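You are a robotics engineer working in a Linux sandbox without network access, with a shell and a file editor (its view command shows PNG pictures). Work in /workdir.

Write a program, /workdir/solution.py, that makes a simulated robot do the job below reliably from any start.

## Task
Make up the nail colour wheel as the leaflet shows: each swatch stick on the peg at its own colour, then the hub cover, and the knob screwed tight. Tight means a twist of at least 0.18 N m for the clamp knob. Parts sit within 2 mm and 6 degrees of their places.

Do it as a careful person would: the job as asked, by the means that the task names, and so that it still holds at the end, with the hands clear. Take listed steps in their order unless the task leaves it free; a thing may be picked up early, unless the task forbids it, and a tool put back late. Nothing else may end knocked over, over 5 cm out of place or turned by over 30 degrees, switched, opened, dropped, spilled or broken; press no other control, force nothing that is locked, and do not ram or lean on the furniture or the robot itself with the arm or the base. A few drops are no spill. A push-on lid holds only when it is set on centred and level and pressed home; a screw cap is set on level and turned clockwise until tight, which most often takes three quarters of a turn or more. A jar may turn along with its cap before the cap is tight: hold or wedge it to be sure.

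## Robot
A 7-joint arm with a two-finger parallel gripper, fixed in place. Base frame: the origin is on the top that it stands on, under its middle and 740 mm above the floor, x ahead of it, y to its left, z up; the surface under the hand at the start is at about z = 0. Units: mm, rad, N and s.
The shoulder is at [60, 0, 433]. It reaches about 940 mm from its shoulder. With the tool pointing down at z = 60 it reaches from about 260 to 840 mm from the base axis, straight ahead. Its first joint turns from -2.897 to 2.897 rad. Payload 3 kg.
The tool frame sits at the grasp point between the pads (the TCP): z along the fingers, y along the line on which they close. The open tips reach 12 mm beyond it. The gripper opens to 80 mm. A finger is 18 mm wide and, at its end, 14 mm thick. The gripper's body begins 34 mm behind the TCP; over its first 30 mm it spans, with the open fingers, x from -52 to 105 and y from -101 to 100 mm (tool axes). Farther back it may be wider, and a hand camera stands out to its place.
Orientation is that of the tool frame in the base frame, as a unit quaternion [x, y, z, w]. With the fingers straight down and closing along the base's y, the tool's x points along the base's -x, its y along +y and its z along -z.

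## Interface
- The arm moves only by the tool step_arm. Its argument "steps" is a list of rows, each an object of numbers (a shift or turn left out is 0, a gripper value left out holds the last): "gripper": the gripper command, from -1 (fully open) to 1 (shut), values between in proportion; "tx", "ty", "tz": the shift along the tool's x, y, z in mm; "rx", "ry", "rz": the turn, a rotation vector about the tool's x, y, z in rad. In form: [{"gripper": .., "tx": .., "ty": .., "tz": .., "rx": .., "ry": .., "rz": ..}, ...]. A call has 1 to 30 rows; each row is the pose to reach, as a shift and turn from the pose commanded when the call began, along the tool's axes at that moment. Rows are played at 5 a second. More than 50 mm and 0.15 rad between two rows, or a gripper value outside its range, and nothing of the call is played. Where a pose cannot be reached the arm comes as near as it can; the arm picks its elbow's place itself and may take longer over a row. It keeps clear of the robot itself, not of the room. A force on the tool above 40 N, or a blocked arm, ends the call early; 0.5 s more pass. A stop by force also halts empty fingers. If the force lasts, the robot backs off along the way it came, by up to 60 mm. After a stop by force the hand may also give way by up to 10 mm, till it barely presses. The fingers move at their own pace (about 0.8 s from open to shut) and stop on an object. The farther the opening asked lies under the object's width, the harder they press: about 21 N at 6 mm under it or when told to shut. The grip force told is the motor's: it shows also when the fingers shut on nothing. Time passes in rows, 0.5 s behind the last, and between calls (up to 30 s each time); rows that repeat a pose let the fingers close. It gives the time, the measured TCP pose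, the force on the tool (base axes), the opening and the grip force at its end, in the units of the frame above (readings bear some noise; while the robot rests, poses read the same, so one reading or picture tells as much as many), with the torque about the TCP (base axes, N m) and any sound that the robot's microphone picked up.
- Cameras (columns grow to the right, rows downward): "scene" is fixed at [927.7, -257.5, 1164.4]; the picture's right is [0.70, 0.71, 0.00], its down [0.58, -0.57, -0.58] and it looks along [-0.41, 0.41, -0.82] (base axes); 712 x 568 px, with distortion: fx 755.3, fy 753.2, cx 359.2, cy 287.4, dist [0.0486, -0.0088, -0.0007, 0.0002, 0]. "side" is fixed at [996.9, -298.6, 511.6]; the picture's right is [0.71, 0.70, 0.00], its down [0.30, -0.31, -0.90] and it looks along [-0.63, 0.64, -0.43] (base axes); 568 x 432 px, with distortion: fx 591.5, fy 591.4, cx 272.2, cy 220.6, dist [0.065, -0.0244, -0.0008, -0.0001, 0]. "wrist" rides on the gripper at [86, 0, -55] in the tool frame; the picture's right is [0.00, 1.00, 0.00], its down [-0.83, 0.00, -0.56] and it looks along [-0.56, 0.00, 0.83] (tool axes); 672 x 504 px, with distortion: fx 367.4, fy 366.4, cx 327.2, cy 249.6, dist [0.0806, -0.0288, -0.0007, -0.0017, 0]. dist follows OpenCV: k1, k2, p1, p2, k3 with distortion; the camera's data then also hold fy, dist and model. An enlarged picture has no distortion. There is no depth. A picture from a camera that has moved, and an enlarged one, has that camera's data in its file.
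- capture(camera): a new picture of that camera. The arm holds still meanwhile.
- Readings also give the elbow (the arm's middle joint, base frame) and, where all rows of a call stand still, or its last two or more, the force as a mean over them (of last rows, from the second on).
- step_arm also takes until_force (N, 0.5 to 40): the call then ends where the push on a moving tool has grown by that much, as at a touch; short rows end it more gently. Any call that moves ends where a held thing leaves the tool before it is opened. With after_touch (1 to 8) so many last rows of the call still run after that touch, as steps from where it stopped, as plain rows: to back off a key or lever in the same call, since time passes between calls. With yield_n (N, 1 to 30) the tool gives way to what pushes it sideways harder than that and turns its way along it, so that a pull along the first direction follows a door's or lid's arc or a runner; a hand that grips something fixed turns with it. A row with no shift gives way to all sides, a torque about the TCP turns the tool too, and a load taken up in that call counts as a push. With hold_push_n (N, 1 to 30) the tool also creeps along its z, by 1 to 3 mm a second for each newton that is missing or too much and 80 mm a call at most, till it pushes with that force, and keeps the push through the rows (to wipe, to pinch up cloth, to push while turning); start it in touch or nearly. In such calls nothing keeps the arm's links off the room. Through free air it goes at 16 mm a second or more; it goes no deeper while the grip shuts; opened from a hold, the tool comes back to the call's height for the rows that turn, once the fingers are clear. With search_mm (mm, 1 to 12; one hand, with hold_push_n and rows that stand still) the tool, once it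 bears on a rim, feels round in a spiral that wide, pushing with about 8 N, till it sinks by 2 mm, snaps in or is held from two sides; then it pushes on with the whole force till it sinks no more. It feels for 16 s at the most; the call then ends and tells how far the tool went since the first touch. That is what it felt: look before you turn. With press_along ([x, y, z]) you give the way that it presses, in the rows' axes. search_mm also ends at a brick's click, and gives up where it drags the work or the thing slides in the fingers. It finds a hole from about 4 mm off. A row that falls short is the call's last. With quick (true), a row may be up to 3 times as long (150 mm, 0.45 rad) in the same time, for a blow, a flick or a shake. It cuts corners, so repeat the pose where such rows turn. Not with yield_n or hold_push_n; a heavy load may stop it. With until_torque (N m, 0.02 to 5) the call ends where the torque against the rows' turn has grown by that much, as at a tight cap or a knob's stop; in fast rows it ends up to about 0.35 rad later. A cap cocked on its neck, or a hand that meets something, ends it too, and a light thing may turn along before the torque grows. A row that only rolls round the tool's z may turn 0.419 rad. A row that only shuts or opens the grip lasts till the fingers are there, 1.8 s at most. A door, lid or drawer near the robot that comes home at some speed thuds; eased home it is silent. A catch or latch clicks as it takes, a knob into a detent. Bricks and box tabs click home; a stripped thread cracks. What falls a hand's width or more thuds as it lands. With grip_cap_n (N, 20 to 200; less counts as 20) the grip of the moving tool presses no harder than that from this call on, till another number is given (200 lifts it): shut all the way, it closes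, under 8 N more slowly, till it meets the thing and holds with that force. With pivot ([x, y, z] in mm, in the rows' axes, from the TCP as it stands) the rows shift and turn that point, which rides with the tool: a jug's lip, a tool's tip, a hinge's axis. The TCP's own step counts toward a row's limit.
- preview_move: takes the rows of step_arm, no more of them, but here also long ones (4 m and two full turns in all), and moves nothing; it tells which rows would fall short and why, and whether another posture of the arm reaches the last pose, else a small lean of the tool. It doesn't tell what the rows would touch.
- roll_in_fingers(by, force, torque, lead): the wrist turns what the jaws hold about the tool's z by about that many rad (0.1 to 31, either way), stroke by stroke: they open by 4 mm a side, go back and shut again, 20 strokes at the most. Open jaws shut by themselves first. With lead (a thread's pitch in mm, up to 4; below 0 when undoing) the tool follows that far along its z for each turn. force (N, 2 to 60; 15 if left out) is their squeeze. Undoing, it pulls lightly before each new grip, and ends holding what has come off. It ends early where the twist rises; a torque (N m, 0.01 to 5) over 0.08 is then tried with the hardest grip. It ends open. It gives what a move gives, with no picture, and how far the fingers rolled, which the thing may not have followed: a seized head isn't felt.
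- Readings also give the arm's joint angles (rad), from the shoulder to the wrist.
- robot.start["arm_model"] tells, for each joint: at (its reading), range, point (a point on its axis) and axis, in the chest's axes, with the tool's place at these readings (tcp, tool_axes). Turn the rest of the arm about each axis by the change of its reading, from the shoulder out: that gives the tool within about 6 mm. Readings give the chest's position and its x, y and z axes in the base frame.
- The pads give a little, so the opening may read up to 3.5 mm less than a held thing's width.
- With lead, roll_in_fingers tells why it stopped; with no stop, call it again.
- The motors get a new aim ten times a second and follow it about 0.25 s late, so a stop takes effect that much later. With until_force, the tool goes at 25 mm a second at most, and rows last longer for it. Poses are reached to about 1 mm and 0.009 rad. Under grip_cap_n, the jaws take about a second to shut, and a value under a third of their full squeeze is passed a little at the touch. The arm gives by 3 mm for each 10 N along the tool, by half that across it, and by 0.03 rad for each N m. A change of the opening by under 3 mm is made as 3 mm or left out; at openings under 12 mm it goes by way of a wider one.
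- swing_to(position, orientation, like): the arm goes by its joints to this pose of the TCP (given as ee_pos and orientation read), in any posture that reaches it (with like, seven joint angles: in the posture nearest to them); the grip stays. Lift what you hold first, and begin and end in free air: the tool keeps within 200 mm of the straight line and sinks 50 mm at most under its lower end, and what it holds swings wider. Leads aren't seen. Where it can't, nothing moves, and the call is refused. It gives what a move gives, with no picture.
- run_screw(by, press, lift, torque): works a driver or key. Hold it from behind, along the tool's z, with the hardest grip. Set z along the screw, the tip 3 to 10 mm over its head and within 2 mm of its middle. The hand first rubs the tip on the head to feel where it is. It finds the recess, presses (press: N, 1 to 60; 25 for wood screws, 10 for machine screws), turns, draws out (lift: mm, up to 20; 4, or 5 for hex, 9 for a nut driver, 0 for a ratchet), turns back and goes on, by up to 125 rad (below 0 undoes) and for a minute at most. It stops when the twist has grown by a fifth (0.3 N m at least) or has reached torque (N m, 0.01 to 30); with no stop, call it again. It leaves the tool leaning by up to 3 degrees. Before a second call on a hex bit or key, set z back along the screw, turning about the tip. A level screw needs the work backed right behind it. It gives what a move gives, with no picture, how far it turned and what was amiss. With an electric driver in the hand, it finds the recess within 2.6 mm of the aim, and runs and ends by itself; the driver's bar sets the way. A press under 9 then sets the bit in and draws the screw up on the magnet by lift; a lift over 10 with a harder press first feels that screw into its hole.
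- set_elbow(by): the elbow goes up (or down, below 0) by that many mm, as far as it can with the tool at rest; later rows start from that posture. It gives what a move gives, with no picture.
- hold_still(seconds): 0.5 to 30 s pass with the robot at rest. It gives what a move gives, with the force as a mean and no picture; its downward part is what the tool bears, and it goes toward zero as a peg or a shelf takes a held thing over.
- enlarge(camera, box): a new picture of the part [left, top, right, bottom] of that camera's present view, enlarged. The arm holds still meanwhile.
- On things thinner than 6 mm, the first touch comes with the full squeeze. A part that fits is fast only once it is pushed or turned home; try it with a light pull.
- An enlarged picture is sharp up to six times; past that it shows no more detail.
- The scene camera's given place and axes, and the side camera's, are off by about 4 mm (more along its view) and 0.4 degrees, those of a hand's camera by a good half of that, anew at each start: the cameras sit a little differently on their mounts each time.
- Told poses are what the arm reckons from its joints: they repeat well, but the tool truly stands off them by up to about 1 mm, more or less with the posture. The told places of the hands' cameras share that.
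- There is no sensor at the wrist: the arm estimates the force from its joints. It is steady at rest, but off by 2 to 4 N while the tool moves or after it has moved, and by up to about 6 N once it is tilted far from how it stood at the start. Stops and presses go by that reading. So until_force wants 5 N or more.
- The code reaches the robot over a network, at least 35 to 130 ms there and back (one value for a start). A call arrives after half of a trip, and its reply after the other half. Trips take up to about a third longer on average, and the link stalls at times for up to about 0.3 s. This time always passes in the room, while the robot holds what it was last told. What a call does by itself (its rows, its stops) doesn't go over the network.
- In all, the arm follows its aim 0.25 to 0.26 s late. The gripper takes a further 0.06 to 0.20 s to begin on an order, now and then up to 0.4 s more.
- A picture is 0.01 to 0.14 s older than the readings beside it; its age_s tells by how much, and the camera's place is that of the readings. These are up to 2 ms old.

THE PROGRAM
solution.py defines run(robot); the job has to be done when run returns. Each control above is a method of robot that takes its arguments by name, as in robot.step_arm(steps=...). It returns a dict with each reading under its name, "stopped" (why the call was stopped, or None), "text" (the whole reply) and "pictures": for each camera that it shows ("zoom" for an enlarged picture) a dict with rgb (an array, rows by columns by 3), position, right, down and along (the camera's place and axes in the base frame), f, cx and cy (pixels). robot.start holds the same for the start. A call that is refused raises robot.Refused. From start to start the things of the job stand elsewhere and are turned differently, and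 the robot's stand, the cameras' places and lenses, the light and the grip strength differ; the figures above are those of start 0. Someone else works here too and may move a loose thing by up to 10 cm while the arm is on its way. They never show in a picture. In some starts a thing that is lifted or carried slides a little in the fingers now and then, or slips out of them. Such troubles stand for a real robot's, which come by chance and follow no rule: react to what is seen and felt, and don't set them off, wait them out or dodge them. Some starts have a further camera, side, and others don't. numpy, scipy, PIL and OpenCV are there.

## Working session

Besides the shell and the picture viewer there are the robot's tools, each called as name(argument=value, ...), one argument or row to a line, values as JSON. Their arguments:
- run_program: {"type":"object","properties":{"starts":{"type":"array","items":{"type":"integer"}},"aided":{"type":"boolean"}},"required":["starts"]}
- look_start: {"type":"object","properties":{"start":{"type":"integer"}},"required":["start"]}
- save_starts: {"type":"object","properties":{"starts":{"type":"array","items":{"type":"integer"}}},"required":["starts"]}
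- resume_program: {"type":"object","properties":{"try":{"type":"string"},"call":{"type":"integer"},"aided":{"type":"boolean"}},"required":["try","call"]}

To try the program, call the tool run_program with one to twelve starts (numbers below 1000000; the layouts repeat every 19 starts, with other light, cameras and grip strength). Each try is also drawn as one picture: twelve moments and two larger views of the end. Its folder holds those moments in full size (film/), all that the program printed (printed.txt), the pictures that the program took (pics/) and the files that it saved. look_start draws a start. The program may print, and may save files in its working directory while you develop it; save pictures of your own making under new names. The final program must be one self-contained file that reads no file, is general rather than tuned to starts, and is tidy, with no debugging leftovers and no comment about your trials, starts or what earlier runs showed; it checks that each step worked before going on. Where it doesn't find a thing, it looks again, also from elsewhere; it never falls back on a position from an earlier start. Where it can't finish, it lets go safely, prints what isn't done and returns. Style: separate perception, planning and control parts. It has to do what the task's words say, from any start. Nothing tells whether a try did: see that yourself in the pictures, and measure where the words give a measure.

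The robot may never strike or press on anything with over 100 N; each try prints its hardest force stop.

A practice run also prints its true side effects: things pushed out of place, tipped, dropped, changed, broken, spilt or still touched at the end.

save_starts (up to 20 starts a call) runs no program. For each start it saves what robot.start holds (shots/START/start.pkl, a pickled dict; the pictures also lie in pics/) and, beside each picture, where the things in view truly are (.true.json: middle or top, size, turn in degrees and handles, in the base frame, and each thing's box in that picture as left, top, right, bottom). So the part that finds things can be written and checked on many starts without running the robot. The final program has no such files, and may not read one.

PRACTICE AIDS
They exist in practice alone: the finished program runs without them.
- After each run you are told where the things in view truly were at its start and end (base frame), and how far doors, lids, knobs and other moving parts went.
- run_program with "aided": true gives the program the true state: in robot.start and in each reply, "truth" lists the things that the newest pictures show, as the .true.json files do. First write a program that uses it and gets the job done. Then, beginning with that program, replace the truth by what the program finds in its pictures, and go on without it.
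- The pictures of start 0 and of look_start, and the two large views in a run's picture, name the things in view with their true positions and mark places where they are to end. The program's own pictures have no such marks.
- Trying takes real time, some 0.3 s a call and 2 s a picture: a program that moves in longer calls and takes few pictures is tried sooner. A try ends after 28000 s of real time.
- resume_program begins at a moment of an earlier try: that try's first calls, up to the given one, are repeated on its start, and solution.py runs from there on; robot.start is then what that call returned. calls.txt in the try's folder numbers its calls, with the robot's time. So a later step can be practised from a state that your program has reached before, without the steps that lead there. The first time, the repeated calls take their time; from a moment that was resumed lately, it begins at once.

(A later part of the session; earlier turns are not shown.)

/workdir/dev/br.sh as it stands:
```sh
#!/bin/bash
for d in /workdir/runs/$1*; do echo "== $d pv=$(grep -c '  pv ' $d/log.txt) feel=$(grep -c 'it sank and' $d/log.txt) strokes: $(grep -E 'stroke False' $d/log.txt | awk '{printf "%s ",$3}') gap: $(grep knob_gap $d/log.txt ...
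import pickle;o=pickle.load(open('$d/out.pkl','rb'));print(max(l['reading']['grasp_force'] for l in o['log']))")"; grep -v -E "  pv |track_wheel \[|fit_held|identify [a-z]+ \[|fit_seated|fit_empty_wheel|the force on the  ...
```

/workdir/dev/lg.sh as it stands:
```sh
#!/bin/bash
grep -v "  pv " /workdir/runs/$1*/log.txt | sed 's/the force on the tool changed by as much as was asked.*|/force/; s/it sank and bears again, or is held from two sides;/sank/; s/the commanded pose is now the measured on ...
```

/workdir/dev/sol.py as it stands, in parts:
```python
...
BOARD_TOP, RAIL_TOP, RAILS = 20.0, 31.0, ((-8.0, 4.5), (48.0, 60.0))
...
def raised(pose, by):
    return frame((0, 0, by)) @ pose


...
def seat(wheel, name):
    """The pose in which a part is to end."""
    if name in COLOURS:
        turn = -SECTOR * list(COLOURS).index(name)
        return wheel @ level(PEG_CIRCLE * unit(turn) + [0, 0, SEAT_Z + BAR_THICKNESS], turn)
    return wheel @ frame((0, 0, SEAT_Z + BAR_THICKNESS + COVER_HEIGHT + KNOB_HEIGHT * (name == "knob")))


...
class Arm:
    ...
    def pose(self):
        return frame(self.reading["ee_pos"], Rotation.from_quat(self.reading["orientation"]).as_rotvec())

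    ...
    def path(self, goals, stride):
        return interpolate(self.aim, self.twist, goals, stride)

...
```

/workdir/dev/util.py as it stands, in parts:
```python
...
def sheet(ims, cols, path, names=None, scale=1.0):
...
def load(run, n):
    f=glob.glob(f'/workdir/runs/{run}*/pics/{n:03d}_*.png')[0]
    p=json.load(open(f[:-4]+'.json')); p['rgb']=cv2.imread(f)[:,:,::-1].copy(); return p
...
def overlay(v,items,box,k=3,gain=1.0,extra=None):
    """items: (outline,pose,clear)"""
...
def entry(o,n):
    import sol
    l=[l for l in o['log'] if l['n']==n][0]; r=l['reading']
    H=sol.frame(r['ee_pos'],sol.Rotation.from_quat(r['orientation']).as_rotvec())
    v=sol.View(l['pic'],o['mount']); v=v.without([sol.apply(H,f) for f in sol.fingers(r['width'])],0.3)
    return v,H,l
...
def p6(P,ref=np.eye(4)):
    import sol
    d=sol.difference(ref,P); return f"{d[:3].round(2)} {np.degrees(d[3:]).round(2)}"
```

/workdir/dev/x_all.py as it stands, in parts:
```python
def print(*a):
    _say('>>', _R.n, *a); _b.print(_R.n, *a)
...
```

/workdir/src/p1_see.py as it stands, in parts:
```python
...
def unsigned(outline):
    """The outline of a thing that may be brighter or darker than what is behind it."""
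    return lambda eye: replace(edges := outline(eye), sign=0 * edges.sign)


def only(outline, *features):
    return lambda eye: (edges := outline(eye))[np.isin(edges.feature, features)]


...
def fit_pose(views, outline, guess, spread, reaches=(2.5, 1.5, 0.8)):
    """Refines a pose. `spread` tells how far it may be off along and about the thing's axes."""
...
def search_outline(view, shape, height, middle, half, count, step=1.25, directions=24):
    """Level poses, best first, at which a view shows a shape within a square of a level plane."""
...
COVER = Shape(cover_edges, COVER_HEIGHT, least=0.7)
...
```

run_program(
  starts=[100,101,102,103,104,105,106,107,108,109,110,111],
)

```text
start 100: the program ran to its end; ended at 786 s after 522 calls; force stops 0; side effects: none; picture: runs/042_start100/film.png
truly, at the start (base frame, mm): colour wheel base middle [208.0, 517.0, 30.0], turned -126.0 degrees; swatch stick middle [163.0, 308.0, 34.0], turned -135.0 degrees; swatch stick middle [387.0, 638.0, 34.0], turned 40.0 degrees; swatch stick middle [82.0, 388.0, 34.0], turned -135.0 degrees; swatch stick middle [190.0, 281.0, 34.0], turned -135.0 degrees; swatch stick middle [338.0, 696.0, 34.0], turned 40.0 degrees; swatch stick middle [435.0, 580.0, 34.0], turned 40.0 degrees; swatch stick middle [109.0, 361.0, 34.0], turned -135.0 degrees; swatch stick middle [460.0, 550.0, 34.0], turned 40.0 degrees; swatch stick middle [55.0, 415.0, 34.0], turned -135.0 degrees; swatch stick middle [362.0, 667.0, 34.0], turned 40.0 degrees; swatch stick middle [136.0, 335.0, 34.0], turned -135.0 degrees; swatch stick middle [411.0, 609.0, 34.0], turned 40.0 degrees; hub cover middle [41.0, 266.0, 31.0], turned -135.0 degrees; clamp knob middle [500.0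, 682.0, 31.0], turned -140.0 degrees; colour wheel leaflet middle [1.0, 643.0, 133.0], turned 37.0 degrees
truly, at the end (base frame, mm): colour wheel base middle [210.0, 509.0, 30.0], turned -128.0 degrees; swatch stick middle [264.0, 465.0, 24.0], turned -38.0 degrees; swatch stick middle [236.0, 444.0, 24.0], turned -68.0 degrees; swatch stick middle [200.0, 440.0, 24.0], turned -98.0 degrees; swatch stick middle [167.0, 454.0, 24.0], turned -128.0 degrees; swatch stick middle [144.0, 483.0, 24.0], turned -159.0 degrees; swatch stick middle [141.0, 519.0, 24.0], turned 172.0 degrees; swatch stick middle [154.0, 552.0, 24.0], turned 142.0 degrees; swatch stick middle [184.0, 573.0, 24.0], turned 112.0 degrees; swatch stick middle [220.0, 578.0, 24.0], turned 82.0 degrees; swatch stick middle [253.0, 564.0, 24.0], turned 52.0 degrees; swatch stick middle [275.0, 535.0, 24.0], turned 22.0 degrees; swatch stick middle [278.0, 499.0, 24.0], turned -8.0 degrees; hub cover middle [209.0, 509.0, 35.0], turned -156.0 degrees; clamp knob middle [210.0, 509.0, 56.0], turned -172.0 degrees; colour wheel leaflet middle [1.0, 643.0, 133.0], turned 37.0 degrees
520 the knob bore a twist of 0.28 N m
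522 the wheel is made up

start 101: the program ran to its end; ended at 808 s after 517 calls; force stops 0; side effects: none; picture: runs/042_start101/film.png
truly, at the start (base frame, mm): colour wheel base middle [415.0, 280.0, 30.0], turned 11.0 degrees; swatch stick middle [190.0, 207.0, 34.0], turned 170.0 degrees; swatch stick middle [661.0, 312.0, 34.0], turned -12.0 degrees; swatch stick middle [210.0, 319.0, 34.0], turned 170.0 degrees; swatch stick middle [184.0, 170.0, 34.0], turned 170.0 degrees; swatch stick middle [677.0, 387.0, 34.0], turned -12.0 degrees; swatch stick middle [644.0, 238.0, 34.0], turned -12.0 degrees; swatch stick middle [203.0, 282.0, 34.0], turned 170.0 degrees; swatch stick middle [636.0, 201.0, 34.0], turned -12.0 degrees; swatch stick middle [216.0, 357.0, 34.0], turned 170.0 degrees; swatch stick middle [669.0, 349.0, 34.0], turned -12.0 degrees; swatch stick middle [197.0, 244.0, 34.0], turned 170.0 degrees; swatch stick middle [653.0, 275.0, 34.0], turned -12.0 degrees; hub cover middle [87.0, 283.0, 31.0], turned 170.0 degrees; clamp knob middle [765.0, 250.0, 31.0], turned 168.0 degrees
truly, at the end (base frame, mm): colour wheel base middle [415.0, 281.0, 30.0], turned 7.0 degrees; swatch stick middle [407.0, 350.0, 24.0], turned 97.0 degrees; swatch stick middle [442.0, 345.0, 24.0], turned 67.0 degrees; swatch stick middle [470.0, 324.0, 24.0], turned 37.0 degrees; swatch stick middle [484.0, 290.0, 24.0], turned 7.0 degrees; swatch stick middle [480.0, 254.0, 24.0], turned -23.0 degrees; swatch stick middle [458.0, 226.0, 24.0], turned -52.0 degrees; swatch stick middle [424.0, 212.0, 24.0], turned -82.0 degrees; swatch stick middle [389.0, 217.0, 24.0], turned -113.0 degrees; swatch stick middle [360.0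, 238.0, 24.0], turned -143.0 degrees; swatch stick middle [346.0, 271.0, 24.0], turned -173.0 degrees; swatch stick middle [351.0, 307.0, 24.0], turned 157.0 degrees; swatch stick middle [373.0, 336.0, 24.0], turned 127.0 degrees; hub cover middle [415.0, 280.0, 35.0], turned -44.0 degrees; clamp knob middle [415.0, 281.0, 56.0], turned 144.0 degrees; colour wheel parts board middle [148.0, 272.0, 16.0], turned -10.0 degrees
511 tightening: the knob was not made out on its post
515 the knob bore a twist of 0.30 N m
517 the wheel is made up

start 102: the program ran to its end; ended at 795 s after 517 calls; force stops 0; side effects: none; picture: runs/042_start102/film.png
truly, at the start (base frame, mm): colour wheel base middle [398.0, 335.0, 30.0], turned -82.0 degrees; swatch stick middle [219.0, 248.0, 34.0], turned -168.0 degrees; swatch stick middle [576.0, 304.0, 34.0], turned 3.0 degrees; swatch stick middle [194.0, 359.0, 34.0], turned -168.0 degrees; swatch stick middle [227.0, 211.0, 34.0], turned -168.0 degrees; swatch stick middle [572.0, 380.0, 34.0], turned 3.0 degrees; swatch stick middle [580.0, 229.0, 34.0], turned 3.0 degrees; swatch stick middle [202.0, 322.0, 34.0], turned -168.0 degrees; swatch stick middle [582.0, 191.0, 34.0], turned 3.0 degrees; swatch stick middle [186.0, 396.0, 34.0], turned -168.0 degrees; swatch stick middle [574.0, 342.0, 34.0], turned 3.0 degrees; swatch stick middle [211.0, 285.0, 34.0], turned -168.0 degrees; swatch stick middle [578.0, 267.0, 34.0], turned 3.0 degrees; hub cover middle [94.0, 279.0, 31.0], turned -168.0 degrees; clamp knob middle [693.0, 272.0, 31.0], turned -177.0 degrees; colour wheel parts board middle [630.0, 288.0, 16.0], turned 3.0 degrees
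truly, at the end (base frame, mm): colour wheel base middle [391.0, 333.0, 30.0], turned -84.0 degrees; swatch stick middle [461.0, 341.0, 24.0], turned 6.0 degrees; swatch stick middle [455.0, 305.0, 24.0], turned -24.0 degrees; swatch stick middle [432.0, 277.0, 24.0], turned -54.0 degrees; swatch stick middle [399.0, 264.0, 24.0], turned -84.0 degrees; swatch stick middle [363.0, 269.0, 24.0], turned -114.0 degrees; swatch stick middle [334.0, 292.0, 24.0], turned -144.0 degrees; swatch stick middle [322.0, 326.0, 24.0], turned -174.0 degrees; swatch stick middle [328.0, 362.0, 24.0], turned 156.0 degrees; swatch stick middle [350.0, 390.0, 24.0], turned 126.0 degrees; swatch stick middle [384.0, 403.0, 24.0], turned 96.0 degrees; swatch stick middle [419.0, 397.0, 24.0], turned 66.0 degrees; swatch stick middle [448.0, 374.0, 24.0], turned 36.0 degrees; hub cover middle [391.0, 333.0, 35.0], turned -12.0 degrees; clamp knob middle [391.0, 333.0, 56.0], turned 156.0 degrees; colour wheel leaflet middle [455.0, 568.0, 133.0], turned 2.0 degrees
515 the knob bore a twist of 0.29 N m
517 the wheel is made up

start 103: the program ran to its end; ended at 938 s after 600 calls; force stops 1, the hardest at 69 N; side effects: none; picture: runs/042_start103/film.png
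truly, at the start (base frame, mm): colour wheel base middle [430.0, 320.0, 30.0], turned 23.0 degrees; swatch stick middle [223.0, 211.0, 34.0], turned 178.0 degrees; swatch stick middle [636.0, 302.0, 34.0], turned -11.0 degrees; swatch stick middle [226.0, 325.0, 34.0], turned 178.0 degrees; swatch stick middle [222.0, 173.0, 34.0], turned 178.0 degrees; swatch stick middle [651.0, 376.0, 34.0], turned -11.0 degrees; swatch stick middle [621.0, 227.0, 34.0], turned -11.0 degrees; swatch stick middle [225.0, 287.0, 34.0], turned 178.0 degrees; swatch stick middle [613.0, 190.0, 34.0], turned -11.0 degrees; swatch stick middle [227.0, 363.0, 34.0], turned 178.0 degrees; swatch stick middle [643.0, 339.0, 34.0], turned -11.0 degrees; swatch stick middle [224.0, 249.0, 34.0], turned 178.0 degrees; swatch stick middle [628.0, 265.0, 34.0], turned -11.0 degrees; hub cover middle [109.0, 272.0, 31.0], turned 178.0 degrees; clamp knob middle [741.0, 241.0, 31.0], turned 169.0 degrees; colour wheel parts board middle [171.0, 270.0, 16.0], turned -2.0 degrees
truly, at the end (base frame, mm): colour wheel base middle [446.0, 314.0, 30.0], turned 5.0 degrees; swatch stick middle [440.0, 384.0, 24.0], turned 95.0 degrees; swatch stick middle [475.0, 377.0, 24.0], turned 65.0 degrees; swatch stick middle [503.0, 354.0, 24.0], turned 35.0 degrees; swatch stick middle [515.0, 320.0, 24.0], turned 5.0 degrees; swatch stick middle [509.0, 285.0, 24.0], turned -25.0 degrees; swatch stick middle [485.0, 257.0, 24.0], turned -55.0 degrees; swatch stick middle [452.0, 245.0, 24.0], turned -85.0 degrees; swatch stick middle [416.0, 252.0, 24.0], turned -115.0 degrees; swatch stick middle [388.0, 274.0, 24.0], turned -145.0 degrees; swatch stick middle [376.0, 308.0, 24.0], turned -175.0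 degrees; swatch stick middle [383.0, 344.0, 24.0], turned 155.0 degrees; swatch stick middle [406.0, 372.0, 24.0], turned 125.0 degrees; hub cover middle [446.0, 314.0, 35.0], turned -29.0 degrees; clamp knob middle [446.0, 315.0, 56.0], turned 131.0 degrees; colour wheel leaflet middle [517.0, 576.0, 133.0], turned 1.0 degrees
106 yellow: the arm did not get there: stopped in row 5: the held thing left the tool; the commanded pose is now the measured one
123 yellow: the fingers did not close on it
146 yellow: it has to be laid down and taken at another slant
598 the knob bore a twist of 0.27 N m
600 the wheel is made up

start 104: the program ran to its end; ended at 807 s after 528 calls; force stops 0; side effects: none; picture: runs/042_start104/film.png
truly, at the start (base frame, mm): colour wheel base middle [197.0, 436.0, 30.0], turned -138.0 degrees; swatch stick middle [93.0, 282.0, 34.0], turned -142.0 degrees; swatch stick middle [326.0, 598.0, 34.0], turned 54.0 degrees; swatch stick middle [23.0, 372.0, 34.0], turned -142.0 degrees; swatch stick middle [117.0, 252.0, 34.0], turned -142.0 degrees; swatch stick middle [264.0, 643.0, 34.0], turned 54.0 degrees; swatch stick middle [387.0, 553.0, 34.0], turned 54.0 degrees; swatch stick middle [47.0, 342.0, 34.0], turned -142.0 degrees; swatch stick middle [418.0, 531.0, 34.0], turned 54.0 degrees; swatch stick middle [0.0, 402.0, 34.0], turned -142.0 degrees; swatch stick middle [295.0, 620.0, 34.0], turned 54.0 degrees; swatch stick middle [70.0, 312.0, 34.0], turned -142.0 degrees; swatch stick middle [356.0, 576.0, 34.0], turned 54.0 degrees; hub cover middle [-33.0, 256.0, 31.0], turned -142.0 degrees; clamp knob middle [425.0, 668.0, 31.0], turned -126.0 degrees; colour wheel parts board middle [372.0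, 630.0, 16.0], turned 54.0 degrees
truly, at the end (base frame, mm): colour wheel base middle [203.0, 429.0, 30.0], turned -154.0 degrees; swatch stick middle [233.0, 365.0, 24.0], turned -65.0 degrees; swatch stick middle [198.0, 359.0, 24.0], turned -94.0 degrees; swatch stick middle [164.0, 370.0, 24.0], turned -124.0 degrees; swatch stick middle [141.0, 399.0, 24.0], turned -154.0 degrees; swatch stick middle [134.0, 434.0, 24.0], turned 176.0 degrees; swatch stick middle [146.0, 468.0, 24.0], turned 145.0 degrees; swatch stick middle [173.0, 491.0, 24.0], turned 116.0 degrees; swatch stick middle [208.0, 498.0, 24.0], turned 86.0 degrees; swatch stick middle [242.0, 486.0, 24.0], turned 56.0 degrees; swatch stick middle [266.0, 459.0, 24.0], turned 26.0 degrees; swatch stick middle [273.0, 424.0, 24.0], turned -4.0 degrees; swatch stick middle [261.0, 390.0, 24.0], turned -34.0 degrees; hub cover middle [203.0, 428.0, 35.0], turned 150.0 degrees; clamp knob middle [203.0, 429.0, 56.0], turned 169.0 degrees; colour wheel parts board middle [16.0, 294.0, 16.0], turned 38.0 degrees
526 the knob bore a twist of 0.26 N m
528 the wheel is made up

start 105: the program ran to its end; ended at 846 s after 511 calls; force stops 0; side effects: none; picture: runs/042_start105/film.png
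truly, at the start (base frame, mm): colour wheel base middle [485.0, 268.0, 30.0], turned -73.0 degrees; swatch stick middle [269.0, 199.0, 34.0], turned 178.0 degrees; swatch stick middle [694.0, 212.0, 34.0], turned 16.0 degrees; swatch stick middle [273.0, 313.0, 34.0], turned 178.0 degrees; swatch stick middle [267.0, 161.0, 34.0], turned 178.0 degrees; swatch stick middle [673.0, 284.0, 34.0], turned 16.0 degrees; swatch stick middle [716.0, 139.0, 34.0], turned 16.0 degrees; swatch stick middle [272.0, 275.0, 34.0], turned 178.0 degrees; swatch stick middle [727.0, 102.0, 34.0], turned 16.0 degrees; swatch stick middle [275.0, 351.0, 34.0], turned 178.0 degrees; swatch stick middle [684.0, 248.0, 34.0], turned 16.0 degrees; swatch stick middle [270.0, 237.0, 34.0], turned 178.0 degrees; swatch stick middle [705.0, 175.0, 34.0], turned 16.0 degrees; hub cover middle [156.0, 260.0, 31.0], turned 178.0 degrees; clamp knob middle [816.0, 207.0, 31.0], turned -164.0 degrees; colour wheel leaflet middle [428.0, 517.0, 133.0], turned 0.0 degrees
truly, at the end (base frame, mm): colour wheel base middle [486.0, 267.0, 30.0], turned -74.0 degrees; swatch stick middle [553.0, 286.0, 24.0], turned 16.0 degrees; swatch stick middle [554.0, 250.0, 24.0], turned -14.0 degrees; swatch stick middle [537.0, 219.0, 24.0], turned -44.0 degrees; swatch stick middle [506.0, 200.0, 24.0], turned -74.0 degrees; swatch stick middle [470.0, 199.0, 24.0], turned -104.0 degrees; swatch stick middle [438.0, 217.0, 24.0], turned -134.0 degrees; swatch stick middle [419.0, 248.0, 24.0], turned -164.0 degrees; swatch stick middle [418.0, 284.0, 24.0], turned 166.0 degrees; swatch stick middle [436.0, 316.0, 24.0], turned 136.0 degrees; swatch stick middle [467.0, 335.0, 24.0], turned 105.0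 degrees; swatch stick middle [504.0, 334.0, 24.0], turned 76.0 degrees; swatch stick middle [535.0, 317.0, 24.0], turned 46.0 degrees; hub cover middle [486.0, 267.0, 35.0], turned 4.0 degrees; clamp knob middle [486.0, 267.0, 56.0], turned 165.0 degrees; colour wheel leaflet middle [428.0, 517.0, 133.0], turned 0.0 degrees
509 the knob bore a twist of 0.42 N m
511 the wheel is made up

start 106: the program ran to its end; ended at 800 s after 521 calls; force stops 0; side effects: none; picture: runs/042_start106/film.png
truly, at the start (base frame, mm): colour wheel base middle [441.0, 276.0, 30.0], turned 169.0 degrees; swatch stick middle [223.0, 209.0, 34.0], turned -170.0 degrees; swatch stick middle [643.0, 280.0, 34.0], turned 2.0 degrees; swatch stick middle [202.0, 321.0, 34.0], turned -170.0 degrees; swatch stick middle [230.0, 171.0, 34.0], turned -170.0 degrees; swatch stick middle [641.0, 356.0, 34.0], turned 2.0 degrees; swatch stick middle [645.0, 204.0, 34.0], turned 2.0 degrees; swatch stick middle [209.0, 284.0, 34.0], turned -170.0 degrees; swatch stick middle [646.0, 166.0, 34.0], turned 2.0 degrees; swatch stick middle [195.0, 358.0, 34.0], turned -170.0 degrees; swatch stick middle [642.0, 318.0, 34.0], turned 2.0 degrees; swatch stick middle [216.0, 246.0, 34.0], turned -170.0 degrees; swatch stick middle [644.0, 242.0, 34.0], turned 2.0 degrees; hub cover middle [99.0, 244.0, 31.0], turned -170.0 degrees; clamp knob middle [759.0, 244.0, 31.0], turned -178.0 degrees
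truly, at the end (base frame, mm): colour wheel base middle [440.0, 263.0, 30.0], turned 163.0 degrees; swatch stick middle [421.0, 196.0, 24.0], turned -107.0 degrees; swatch stick middle [390.0, 215.0, 24.0], turned -137.0 degrees; swatch stick middle [372.0, 246.0, 24.0], turned -166.0 degrees; swatch stick middle [373.0, 282.0, 24.0], turned 164.0 degrees; swatch stick middle [392.0, 314.0, 24.0], turned 133.0 degrees; swatch stick middle [424.0, 330.0, 24.0], turned 103.0 degrees; swatch stick middle [460.0, 330.0, 24.0], turned 74.0 degrees; swatch stick middle [491.0, 311.0, 24.0], turned 44.0 degrees; swatch stick middle [508.0, 279.0, 24.0], turned 14.0 degrees; swatch stick middle [507.0, 243.0, 24.0], turned -16.0 degrees; swatch stick middle [488.0, 213.0, 24.0], turned -47.0 degrees; swatch stick middle [456.0, 195.0, 24.0], turned -77.0 degrees; hub cover middle [440.0, 263.0, 35.0], turned 141.0 degrees; clamp knob middle [440.0, 263.0, 56.0], turned 144.0 degrees; colour wheel leaflet middle [446.0, 541.0, 133.0], turned 9.0 degrees
519 the knob bore a twist of 0.37 N m
521 the wheel is made up

start 107: the program ran to its end; ended at 797 s after 511 calls; force stops 0; side effects: none; picture: runs/042_start107/film.png
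truly, at the start (base frame, mm): colour wheel base middle [440.0, 315.0, 30.0], turned -161.0 degrees; swatch stick middle [248.0, 246.0, 34.0], turned -166.0 degrees; swatch stick middle [678.0, 298.0, 34.0], turned -4.0 degrees; swatch stick middle [221.0, 356.0, 34.0], turned -166.0 degrees; swatch stick middle [257.0, 209.0, 34.0], turned -166.0 degrees; swatch stick middle [683.0, 374.0, 34.0], turned -4.0 degrees; swatch stick middle [673.0, 222.0, 34.0], turned -4.0 degrees; swatch stick middle [230.0, 319.0, 34.0], turned -166.0 degrees; swatch stick middle [670.0, 184.0, 34.0], turned -4.0 degrees; swatch stick middle [212.0, 393.0, 34.0], turned -166.0 degrees; swatch stick middle [680.0, 336.0, 34.0], turned -4.0 degrees; swatch stick middle [239.0, 282.0, 34.0], turned -166.0 degrees; swatch stick middle [675.0, 260.0, 34.0], turned -4.0 degrees; hub cover middle [122.0, 274.0, 31.0], turned -166.0 degrees; clamp knob middle [790.0, 251.0, 31.0], turned 176.0 degrees; colour wheel parts board middle [730.0, 275.0, 16.0], turned -4.0 degrees
truly, at the end (base frame, mm): colour wheel base middle [441.0, 313.0, 30.0], turned -163.0 degrees; swatch stick middle [462.0, 246.0, 24.0], turned -73.0 degrees; swatch stick middle [425.0, 245.0, 24.0], turned -103.0 degrees; swatch stick middle [393.0, 261.0, 24.0], turned -133.0 degrees; swatch stick middle [374.0, 292.0, 24.0], turned -163.0 degrees; swatch stick middle [373.0, 328.0, 24.0], turned 167.0 degrees; swatch stick middle [390.0, 361.0, 24.0], turned 136.0 degrees; swatch stick middle [421.0, 380.0, 24.0], turned 106.0 degrees; swatch stick middle [456.0, 381.0, 24.0], turned 77.0 degrees; swatch stick middle [488.0, 364.0, 24.0], turned 48.0 degrees; swatch stick middle [508.0, 334.0, 24.0], turned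 17.0 degrees; swatch stick middle [509.0, 298.0, 24.0], turned -13.0 degrees; swatch stick middle [492.0, 265.0, 24.0], turned -43.0 degrees; hub cover middle [440.0, 312.0, 35.0], turned 3.0 degrees; clamp knob middle [441.0, 313.0, 56.0], turned 152.0 degrees; colour wheel leaflet middle [405.0, 564.0, 133.0], turned 0.0 degrees
509 the knob bore a twist of 0.30 N m
511 the wheel is made up

start 108: the program ran to its end; ended at 804 s after 532 calls; force stops 0; side effects: none; picture: runs/042_start108/film.png
truly, at the start (base frame, mm): colour wheel base middle [453.0, 334.0, 30.0], turned 177.0 degrees; swatch stick middle [206.0, 241.0, 34.0], turned 174.0 degrees; swatch stick middle [630.0, 305.0, 34.0], turned 1.0 degrees; swatch stick middle [217.0, 355.0, 34.0], turned 174.0 degrees; swatch stick middle [203.0, 204.0, 34.0], turned 174.0 degrees; swatch stick middle [629.0, 381.0, 34.0], turned 1.0 degrees; swatch stick middle [631.0, 229.0, 34.0], turned 1.0 degrees; swatch stick middle [214.0, 317.0, 34.0], turned 174.0 degrees; swatch stick middle [632.0, 191.0, 34.0], turned 1.0 degrees; swatch stick middle [221.0, 393.0, 34.0], turned 174.0 degrees; swatch stick middle [629.0, 343.0, 34.0], turned 1.0 degrees; swatch stick middle [210.0, 279.0, 34.0], turned 174.0 degrees; swatch stick middle [630.0, 267.0, 34.0], turned 1.0 degrees; hub cover middle [97.0, 309.0, 31.0], turned 174.0 degrees; clamp knob middle [746.0, 268.0, 31.0], turned -179.0 degrees; colour wheel parts board middle [683.0, 287.0, 16.0], turned 1.0 degrees
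truly, at the end (base frame, mm): colour wheel base middle [454.0, 330.0, 30.0], turned 177.0 degrees; swatch stick middle [450.0, 260.0, 24.0], turned -93.0 degrees; swatch stick middle [416.0, 272.0, 24.0], turned -124.0 degrees; swatch stick middle [392.0, 299.0, 24.0], turned -153.0 degrees; swatch stick middle [384.0, 334.0, 24.0], turned 176.0 degrees; swatch stick middle [396.0, 368.0, 24.0], turned 147.0 degrees; swatch stick middle [423.0, 393.0, 24.0], turned 117.0 degrees; swatch stick middle [458.0, 400.0, 24.0], turned 87.0 degrees; swatch stick middle [492.0, 389.0, 24.0], turned 57.0 degrees; swatch stick middle [517.0, 362.0, 24.0], turned 27.0 degrees; swatch stick middle [523.0, 326.0, 24.0], turned -4.0 degrees; swatch stick middle [512.0, 292.0, 24.0], turned -33.0 degrees; swatch stick middle [485.0, 268.0, 24.0], turned -64.0 degrees; hub cover middle [453.0, 330.0, 35.0], turned -19.0 degrees; clamp knob middle [454.0, 330.0, 56.0], turned 152.0 degrees; colour wheel leaflet middle [402.0, 564.0, 133.0], turned 0.0 degrees
530 the knob bore a twist of 0.29 N m
532 the wheel is made up

start 109: the program ran to its end; ended at 838 s after 530 calls; force stops 0; side effects: none; picture: runs/042_start109/film.png
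truly, at the start (base frame, mm): colour wheel base middle [434.0, 265.0, 30.0], turned 75.0 degrees; swatch stick middle [229.0, 187.0, 34.0], turned 178.0 degrees; swatch stick middle [675.0, 217.0, 34.0], turned 2.0 degrees; swatch stick middle [233.0, 301.0, 34.0], turned 178.0 degrees; swatch stick middle [227.0, 149.0, 34.0], turned 178.0 degrees; swatch stick middle [673.0, 293.0, 34.0], turned 2.0 degrees; swatch stick middle [677.0, 141.0, 34.0], turned 2.0 degrees; swatch stick middle [231.0, 263.0, 34.0], turned 178.0 degrees; swatch stick middle [678.0, 103.0, 34.0], turned 2.0 degrees; swatch stick middle [234.0, 339.0, 34.0], turned 178.0 degrees; swatch stick middle [674.0, 255.0, 34.0], turned 2.0 degrees; swatch stick middle [230.0, 225.0, 34.0], turned 178.0 degrees; swatch stick middle [676.0, 179.0, 34.0], turned 2.0 degrees; hub cover middle [116.0, 248.0, 31.0], turned 178.0 degrees; clamp knob middle [791.0, 181.0, 31.0], turned -178.0 degrees; colour wheel leaflet middle [530.0, 509.0, 133.0], turned -2.0 degrees
truly, at the end (base frame, mm): colour wheel base middle [432.0, 270.0, 30.0], turned 65.0 degrees; swatch stick middle [369.0, 300.0, 24.0], turned 155.0 degrees; swatch stick middle [391.0, 328.0, 24.0], turned 125.0 degrees; swatch stick middle [426.0, 340.0, 24.0], turned 95.0 degrees; swatch stick middle [461.0, 334.0, 24.0], turned 65.0 degrees; swatch stick middle [489.0, 311.0, 24.0], turned 36.0 degrees; swatch stick middle [502.0, 277.0, 24.0], turned 6.0 degrees; swatch stick middle [496.0, 242.0, 24.0], turned -25.0 degrees; swatch stick middle [473.0, 213.0, 24.0], turned -55.0 degrees; swatch stick middle [439.0, 201.0, 24.0], turned -85.0 degrees; swatch stick middle [403.0, 207.0, 24.0], turned -114.0 degrees; swatch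 stick middle [375.0, 230.0, 24.0], turned -145.0 degrees; swatch stick middle [362.0, 264.0, 24.0], turned -175.0 degrees; hub cover middle [431.0, 270.0, 35.0], turned 127.0 degrees; clamp knob middle [432.0, 270.0, 56.0], turned 144.0 degrees; colour wheel leaflet middle [530.0, 509.0, 133.0], turned -2.0 degrees
528 the knob bore a twist of 0.41 N m
530 the wheel is made up

start 110: the program ran to its end; ended at 813 s after 537 calls; force stops 0; side effects: none; picture: runs/042_start110/film.png
truly, at the start (base frame, mm): colour wheel base middle [436.0, 268.0, 30.0], turned 27.0 degrees; swatch stick middle [252.0, 212.0, 34.0], turned -175.0 degrees; swatch stick middle [672.0, 296.0, 34.0], turned 17.0 degrees; swatch stick middle [242.0, 326.0, 34.0], turned -175.0 degrees; swatch stick middle [255.0, 174.0, 34.0], turned -175.0 degrees; swatch stick middle [650.0, 368.0, 34.0], turned 17.0 degrees; swatch stick middle [693.0, 223.0, 34.0], turned 17.0 degrees; swatch stick middle [245.0, 288.0, 34.0], turned -175.0 degrees; swatch stick middle [704.0, 186.0, 34.0], turned 17.0 degrees; swatch stick middle [239.0, 364.0, 34.0], turned -175.0 degrees; swatch stick middle [661.0, 332.0, 34.0], turned 17.0 degrees; swatch stick middle [248.0, 250.0, 34.0], turned -175.0 degrees; swatch stick middle [683.0, 259.0, 34.0], turned 17.0 degrees; hub cover middle [132.0, 259.0, 31.0], turned -175.0 degrees; clamp knob middle [793.0, 291.0, 31.0], turned -163.0 degrees; colour wheel leaflet middle [306.0, 534.0, 133.0], turned 7.0 degrees
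truly, at the end (base frame, mm): colour wheel base middle [472.0, 309.0, 30.0], turned 27.0 degrees; swatch stick middle [441.0, 372.0, 24.0], turned 117.0 degrees; swatch stick middle [475.0, 379.0, 24.0], turned 87.0 degrees; swatch stick middle [510.0, 367.0, 24.0], turned 56.0 degrees; swatch stick middle [534.0, 340.0, 24.0], turned 26.0 degrees; swatch stick middle [542.0, 305.0, 24.0], turned -4.0 degrees; swatch stick middle [530.0, 271.0, 24.0], turned -34.0 degrees; swatch stick middle [503.0, 247.0, 24.0], turned -63.0 degrees; swatch stick middle [468.0, 240.0, 24.0], turned -93.0 degrees; swatch stick middle [433.0, 251.0, 24.0], turned -123.0 degrees; swatch stick middle [409.0, 278.0, 24.0], turned -153.0 degrees; swatch stick middle [402.0, 313.0, 24.0], turned 177.0 degrees; swatch stick middle [413.0, 347.0, 24.0], turned 147.0 degrees; hub cover middle [472.0, 309.0, 35.0], turned 145.0 degrees; clamp knob middle [472.0, 309.0, 56.0], turned 161.0 degrees; colour wheel leaflet middle [306.0, 534.0, 133.0], turned 7.0 degrees
535 the knob bore a twist of 0.28 N m
537 the wheel is made up

start 111: the program ran to its end; ended at 814 s after 556 calls; force stops 0; side effects: none; picture: runs/042_start111/film.png
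truly, at the start (base frame, mm): colour wheel base middle [478.0, 282.0, 30.0], turned -15.0 degrees; swatch stick middle [237.0, 174.0, 34.0], turned 168.0 degrees; swatch stick middle [690.0, 211.0, 34.0], turned 17.0 degrees; swatch stick middle [260.0, 285.0, 34.0], turned 168.0 degrees; swatch stick middle [229.0, 136.0, 34.0], turned 168.0 degrees; swatch stick middle [668.0, 284.0, 34.0], turned 17.0 degrees; swatch stick middle [711.0, 138.0, 34.0], turned 17.0 degrees; swatch stick middle [252.0, 248.0, 34.0], turned 168.0 degrees; swatch stick middle [722.0, 101.0, 34.0], turned 17.0 degrees; swatch stick middle [268.0, 322.0, 34.0], turned 168.0 degrees; swatch stick middle [679.0, 247.0, 34.0], turned 17.0 degrees; swatch stick middle [244.0, 211.0, 34.0], turned 168.0 degrees; swatch stick middle [700.0, 174.0, 34.0], turned 17.0 degrees; hub cover middle [136.0, 253.0, 31.0], turned 168.0 degrees; clamp knob middle [811.0, 206.0, 31.0], turned -163.0 degrees; colour wheel leaflet middle [523.0, 509.0, 133.0], turned -3.0 degrees
truly, at the end (base frame, mm): colour wheel base middle [475.0, 277.0, 30.0], turned -18.0 degrees; swatch stick middle [497.0, 343.0, 24.0], turned 72.0 degrees; swatch stick middle [527.0, 323.0, 24.0], turned 41.0 degrees; swatch stick middle [543.0, 291.0, 24.0], turned 11.0 degrees; swatch stick middle [541.0, 255.0, 24.0], turned -18.0 degrees; swatch stick middle [520.0, 225.0, 24.0], turned -49.0 degrees; swatch stick middle [488.0, 209.0, 24.0], turned -79.0 degrees; swatch stick middle [453.0, 211.0, 24.0], turned -108.0 degrees; swatch stick middle [422.0, 231.0, 24.0], turned -139.0 degrees; swatch stick middle [406.0, 263.0, 24.0], turned -168.0 degrees; swatch stick middle [408.0, 299.0, 24.0], turned 162.0 degrees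; swatch stick middle [428.0, 329.0, 24.0], turned 132.0 degrees; swatch stick middle [461.0, 345.0, 24.0], turned 101.0 degrees; hub cover middle [474.0, 277.0, 35.0], turned 127.0 degrees; clamp knob middle [475.0, 277.0, 56.0], turned 160.0 degrees; colour wheel leaflet middle [523.0, 509.0, 133.0], turned -3.0 degrees
554 the knob bore a twist of 0.29 N m
556 the wheel is made up
```

```bash
cd /workdir && dev/br.sh 042 170 | grep -v "miss" | head -70; echo; sed -n '/ 9[0-9] identify yellow/,/sits_right True yellow/p' runs/042_start103/log.txt | sed 's/the force on the tool changed by as much as was asked.*|/force/' | cut -c1-200
```

```text
== /workdir/runs/042_start100 pv=0 feel=1 strokes: -0.01 0.02 0.29 0.19 0.36  gap: -0.41 -0.45 -0.53 -0.49  grip 44.7
== /workdir/runs/042_start101 pv=0 feel=4 strokes: 0.04 0.21 0.46 0.22  gap: -0.35 -0.35 None -0.52  grip 22.0
>> 511 tightening: the knob was not made out on its post
== /workdir/runs/042_start102 pv=0 feel=2 strokes: 0.03 0.19 0.35 0.32  gap: -0.31 -0.48 -0.52 -0.49  grip 36.7
== /workdir/runs/042_start103 pv=6 feel=1 strokes: 0.01 0.06 0.19 0.1 0.34 0.36  gap: -0.42 -0.46 -0.54 -0.36  grip 40.6
   [106 176s step_arm] [428.8, 319.4, 100.1] F=[0.0, 0.2, -0.8] T=[0.01, 0.25, 0.2] w=0.0 row 5: the held thing left the tool; the commanded pose is now the measured one 
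>> 106 yellow: the arm did not get there: stopped in row 5: the held thing left the tool; the commanded pose is now the measured one
  116 identify_askew yellow [440.6 285.4  29.7] [ -9.3 -30.5 139.7] q=0.71 end:0.70 hol:0.75 nai:0.83 roo:0.50 sid:0.68
   [120 208s step_arm] [436.9, 286.3, 41.5] F=[-1.4, -2.1, 1.4] T=[0.25, -0.03, 0.47] w=8.2 row 1: the force on the tool passed its limit at 69 N (the readings are from a
>> 123 yellow: the fingers did not close on it
  137 identify_askew yellow [442.5 272.1  23.9] [  7.4  -2.1 115.1] q=0.98 end:1.00 hol:1.00 nai:1.00 roo:1.00 sid:0.95
>> 146 yellow: it has to be laid down and taken at another slant
  164 identify_askew yellow [259.  325.5  34.5] [  0.   -2.9 178.8] q=0.98 end:1.00 hol:1.00 nai:1.00 roo:1.00 sid:0.93
  174 track_wheel None
  174 track_wheel None
  174 track_wheel None
  174 track_wheel None
  174 track_wheel None
  174 track_wheel None
  174 track_wheel None
  174 track_wheel None
  174 track_wheel None
  174 track_wheel None
  174 find_wheel [ -6.  -15.   -0.4] [  0.    0.  -17.4]
== /workdir/runs/042_start104 pv=0 feel=3 strokes: -0.03 0.16 0.37 0.1 0.27 0.4  gap: -0.62 -0.59 -0.52 -0.51  grip 36.5
  512 track_wheel None
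  512 track_wheel None
  512 find_wheel [1.7 0.4 0.1] [ 0.   0.  -8.8]
== /workdir/runs/042_start105 pv=0 feel=4 strokes: 0.38 0.45 0.43  gap: -0.72 -0.75 -0.74 -0.76  grip 25.6
  382 identify cover None
  385 identify_askew cover [156.3 260.5  41.1] [ 0.  -1.3 -0. ] q=0.77 bor:1.00 bos:0.66 dis:0.70
== /workdir/runs/042_start106 pv=0 feel=5 strokes: 0.02 -0.03 0.17 0.37 0.58  gap: -0.25 -0.41 -0.25 -0.5  grip 44.6
== /workdir/runs/042_start107 pv=0 feel=3 strokes: 0.28 0.33 0.3  gap: -0.57 -0.54 -0.55 -0.55  grip 22.6
  382 identify cover None
  385 identify_askew cover [123.1 273.8  41.5] [ 1.1 -0.6  0. ] q=0.71 bor:1.00 bos:0.37 dis:0.71
== /workdir/runs/042_start108 pv=0 feel=0 strokes: 0.01 -0.02 0.17 0.4 0.31  gap: -0.28 -0.48 -0.38 -0.36  grip 26.7
== /workdir/runs/042_start109 pv=0 feel=3 strokes: 0.0 0.31 0.49 0.42  gap: -0.66 -0.23 -0.54 -0.7  grip 43.6
== /workdir/runs/042_start110 pv=0 feel=2 strokes: 0.0 0.1 0.4 0.2 0.13 0.09 0.37 0.37  gap: -0.57 -0.37 -0.42 -0.48  grip 24.6
== /workdir/runs/042_start111 pv=0 feel=3 strokes: 0.03 0.04 -0.03 -0.03 0.03 0.03 -0.02 0.1 0.44 0.32  gap: -0.41 -0.6 -0.74 -0.61  grip 27.7

  97 identify yellow [263.3 324.8  34.8] [ 0.4 -1.1  0.8] [0. 0. 0.]
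  pickcol yellow 0.05 orange +0.28
   [106 176s step_arm] [428.8, 319.4, 100.1] F=[0.0, 0.2, -0.8] T=[0.01, 0.25, 0.2] w=0.0 row 5: the held thing left the tool; the commanded pose is now the measured one  | 
>> 106 yellow: the arm did not get there: stopped in row 5: the held thing left the tool; the commanded pose is now the measured one
  grasp yellow [16.5  0.6 -1.4] [ 5. -5.  5.] 22 1.84
  116 identify_askew yellow [440.6 285.4  29.7] [ -9.3 -30.5 139.7] q=0.71 end:0.70 hol:0.75 nai:0.83 roo:0.50 sid:0.68
  grasp yellow [25.4 -3.8 -5.6] [-11. -15.  -4.] 20 1.98
   [120 208s step_arm] [436.9, 286.3, 41.5] F=[-1.4, -2.1, 1.4] T=[0.25, -0.03, 0.47] w=8.2 row 1: the force on the tool passed its limit at 69 N (the readings are from after the stop); the commanded 
>> 123 yellow: the fingers did not close on it
  grasp yellow [25.3 -3.8 -5.3] [-11. -14.  -9.] 22 2.06
  137 identify_askew yellow [442.5 272.1  23.9] [  7.4  -2.1 115.1] q=0.98 end:1.00 hol:1.00 nai:1.00 roo:1.00 sid:0.95
  grasp yellow [24.1  0.3 -4. ] [ 1. -5. 20.] 26 1.03
>> 146 yellow: it has to be laid down and taken at another slant
   [151 289s step_arm] [257.6, 325.6, 44.3] F=[0.2, -0.1, 1.0] T=[0.04, 0.09, 0.51] w=9.2 row 8: force 
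  grasp yellow [ 4.  0. -0.] [-0.  0. 10.] 23 1.88
  164 identify_askew yellow [259.  325.5  34.5] [  0.   -2.9 178.8] q=0.98 end:1.00 hol:1.00 nai:1.00 roo:1.00 sid:0.93
  grasp yellow [4. 0. 0.] [ -0.  -0. -10.] 23 2.22
  174 fit_held [-0.9 -0.5  0.2] [ 2.1 -0.7 -0.1] q=0.94 end:0.60 hol:1.00 nai:1.00 roo:1.00 sid:1.00
  174 track_wheel None
  174 track_wheel None
  174 track_wheel None
  174 track_wheel None
  174 track_wheel None
  174 track_wheel None
  174 track_wheel None
  174 track_wheel None
  174 track_wheel None
  174 track_wheel None
  174 track_wheel [ 0.6  0.  -0.3] [ 0.   0.  -3.5]
  174 find_wheel [ -6.  -15.   -0.4] [  0.    0.  -17.4]
  176 fit_held [-0.1  0.2  0.3] [0.1 0.  0.1] q=1.00 end:1.00 hol:1.00 nai:1.00 roo:1.00 sid:1.00
  176 track_wheel [-0.   0.3  0. ] [ 0.  0. -0.]
  182 track_wheel [-0.   0.1 -0.3] [0.  0.  0.1]
  182 fit_seated yellow q=1.00 nai:1.00 roo:1.00 sid:1.00
  182 sits_right True yellow 0.04 orange +0.29
```

```bash
cd /workdir/dev && cat > /tmp/a.py <<'E'
import sys; sys.path.insert(0,'/workdir/dev')
from util import *; import sol; from sol import *
o=pickle.load(open('/workdir/runs/042_start103/out.pkl','rb'))
ns=[l['n'] for l in o['log'] if 106<l['n']<140]; print(ns)
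ims=[]
for n in ns:
    v,H,l=entry(o,n)
    nxt=[x for x in o['log'] if x['n']>(116 if n<=116 else 137)][0]
    ims.append(overlay(v,[],(0,0,672,504),1,1.2))
sheet(ims,2,'/tmp/s.png',names=ns,scale=1.2)
E
python3 /tmp/a.py; sed -n '104,125p' /workdir/runs/042_start103/calls.txt | cut -c1-150
```

```text
[113, 116, 134, 137]
104 174.1 s step_arm
105 174.9 s set_elbow
106 176.1 s step_arm
107 178.2 s step_arm
108 179.3 s step_arm
109 180.2 s set_elbow
110 180.9 s preview_move
111 180.9 s preview_move
112 183.2 s step_arm
113 183.2 s capture
114 183.3 s preview_move
115 186.1 s step_arm
116 186.1 s capture
117 200.9 s preview_move
118 204.7 s step_arm
119 206.5 s step_arm
120 207.5 s step_arm
121 208.6 s step_arm
122 210.0 s step_arm
123 211.6 s step_arm
124 223.2 s step_arm
125 224.1 s set_elbow
```

View /tmp/s.png

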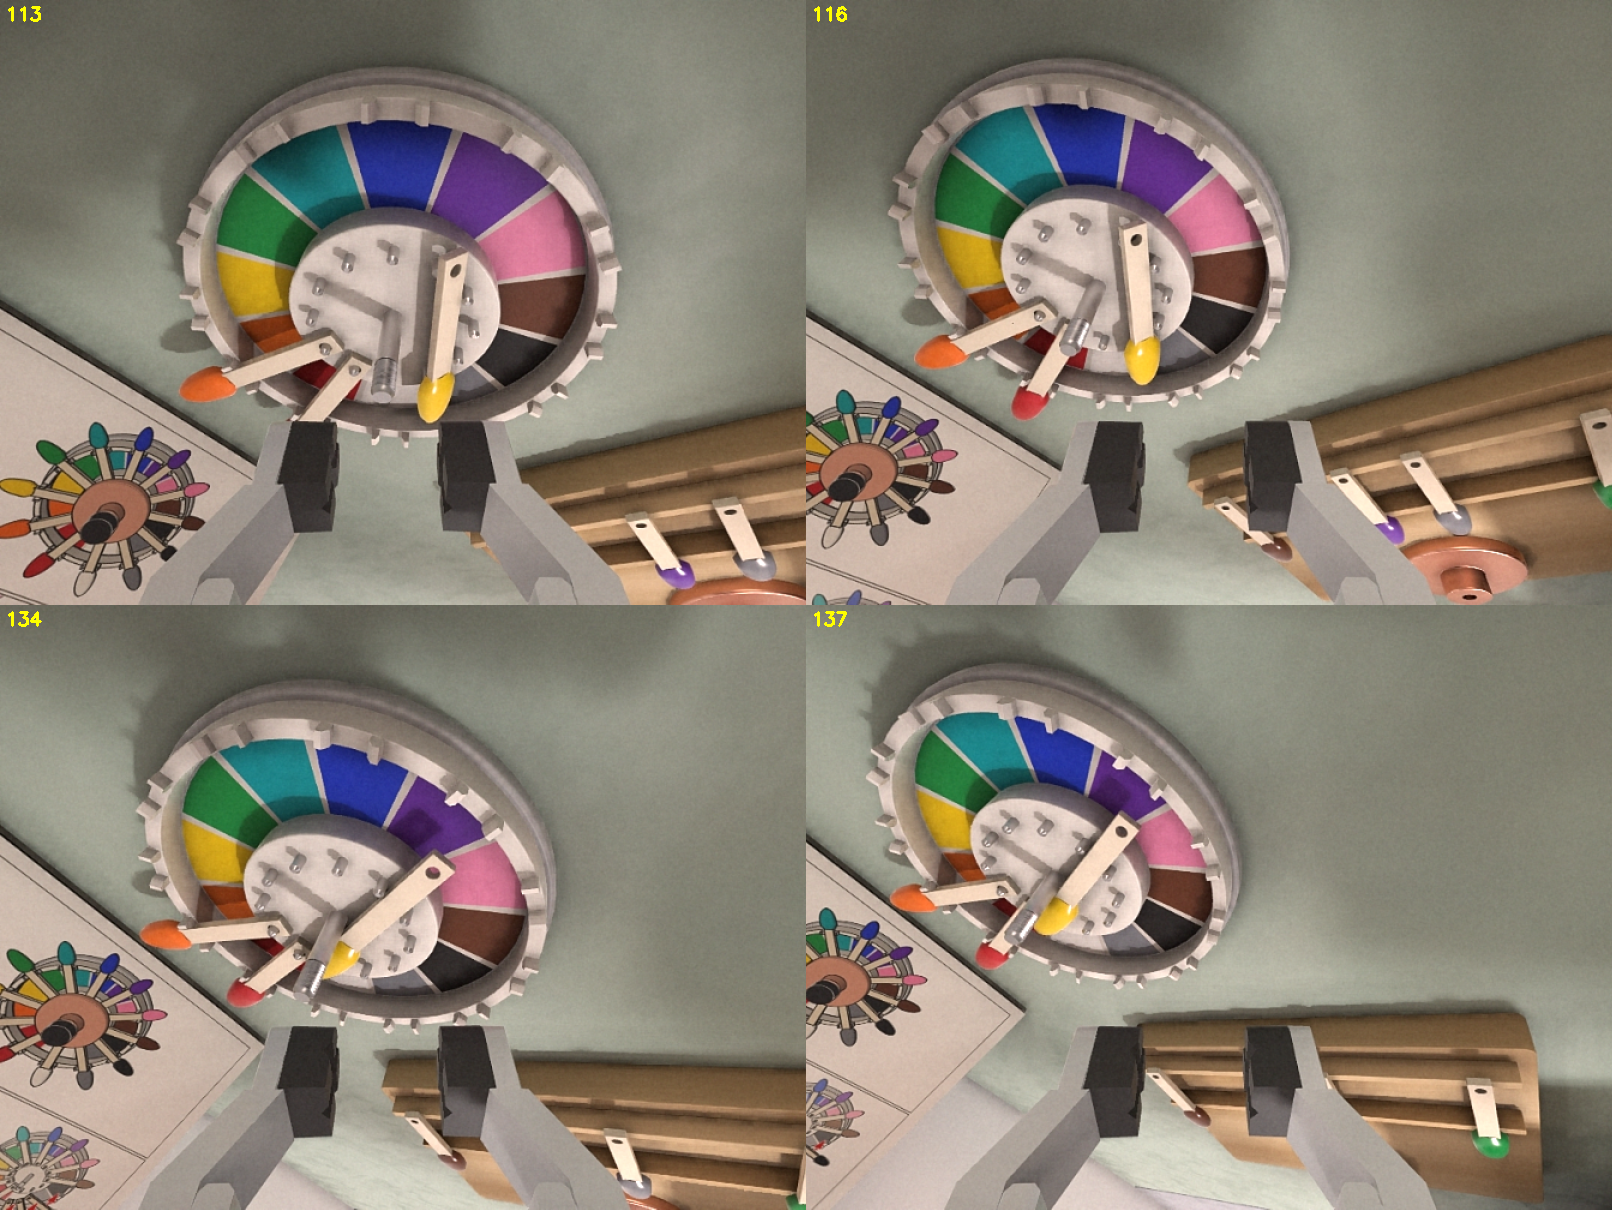

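```bash
cd /workdir/dev && cat > /tmp/a.py <<'E'
import sys; sys.path.insert(0,'/workdir/dev')
from util import *; import sol; from sol import *
ims=[];names=[]
for s,n in ((105,382),(107,382)):
    o=pickle.load(open(f'/workdir/runs/042_start{s}/out.pkl','rb'))
    v,H,l=entry(o,n)
    f=fit_pose([v],cover_edges,l['parts']['cover'],(3,3,1,0,0,0),(2.5,1.5))
    print(p6(f.pose),f.quality,f.in_sight,f.support, p6(H))
    print([p6(p) for p in search_outline(v,COVER,BOARD_TOP+COVER.thickness,l['parts']['cover'][:3,3],60.,3)])
    ims.append(overlay(v,[(cover_edges,f.pose,None)],(136,100,536,400),2,1.2)); names.append(s)
o=pickle.load(open(f'/workdir/runs/042_start101/out.pkl','rb'))
ns=[l['n'] for l in o['log'] if l['n']>500]; print(ns)
for n in (511,515):
    v,H,l=entry(o,n); w=o['wheel']
    outline, place = unsigned(only(knob_edges, "top")), seat(w, "knob")
    fs=[fit_pose([v], outline, raised(place, z), (0.2, 0.2, 1.5, 0.0, 0.0, 0.0), (1.5, 0.8)) for z in np.arange(-1.0, 15.0, 1.5)]
    print(n,[(round(f.pose[2,3]-place[2,3],1),round(f.quality,2),round(f.evidence,2),round(f.in_sight,2)) for f in fs][:4],l['reading']['width'])
    ims.append(overlay(v,[(outline,fs[0].pose,None)],(136,204,536,504),2,1.5)); names.append(n)
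sheet(ims,2,'/tmp/s.png',names=names)
E
python3 /tmp/a.py; grep -h "identify cover\|identify_askew cover" /workdir/runs/04[12]*/log.txt | grep -c None
```

```text
[156.3  260.43  40.76] [0. 0. 0.] 0.6838425166578993 1.0 {'bore': 1.0, 'boss': 0.0, 'disc': 0.8518518518518519} [156.1 259.8  99.9] [175.83  37.97   0.18]
['[156.   260.66  40.8 ] [0. 0. 0.]', '[176.   265.66  40.8 ] [0. 0. 0.]', '[157.25 270.66  40.8 ] [0. 0. 0.]']
[121.44 271.42  38.2 ] [0. 0. 0.] 0.707377245862343 1.0 {'bore': 1.0, 'boss': 0.6666666666666666, 'disc': 0.5535714285714286} [124.7 277.1  99.7] [163.07  70.85  -7.12]
['[123.74 273.2   40.8 ] [0. 0. 0.]', '[137.49 285.7   40.8 ] [0. 0. 0.]', '[121.24 289.45  40.8 ] [0. 0. 0.]']
[504, 511, 515]
511 [(np.float64(-0.1), 0.65, 2.28, 1.0), (np.float64(0.3), 0.69, 2.37, 1.0), (np.float64(2.4), 0.79, 1.82, 0.54), (np.float64(2.6), 0.79, 2.06, 0.54)] 45.7
515 [(np.float64(-0.5), 0.96, 3.77, 1.0), (np.float64(-0.5), 0.96, 3.76, 1.0), (np.float64(3.1), 0.48, 1.72, 1.0), (np.float64(3.3), 0.48, 1.8, 1.0)] 45.7
2
```

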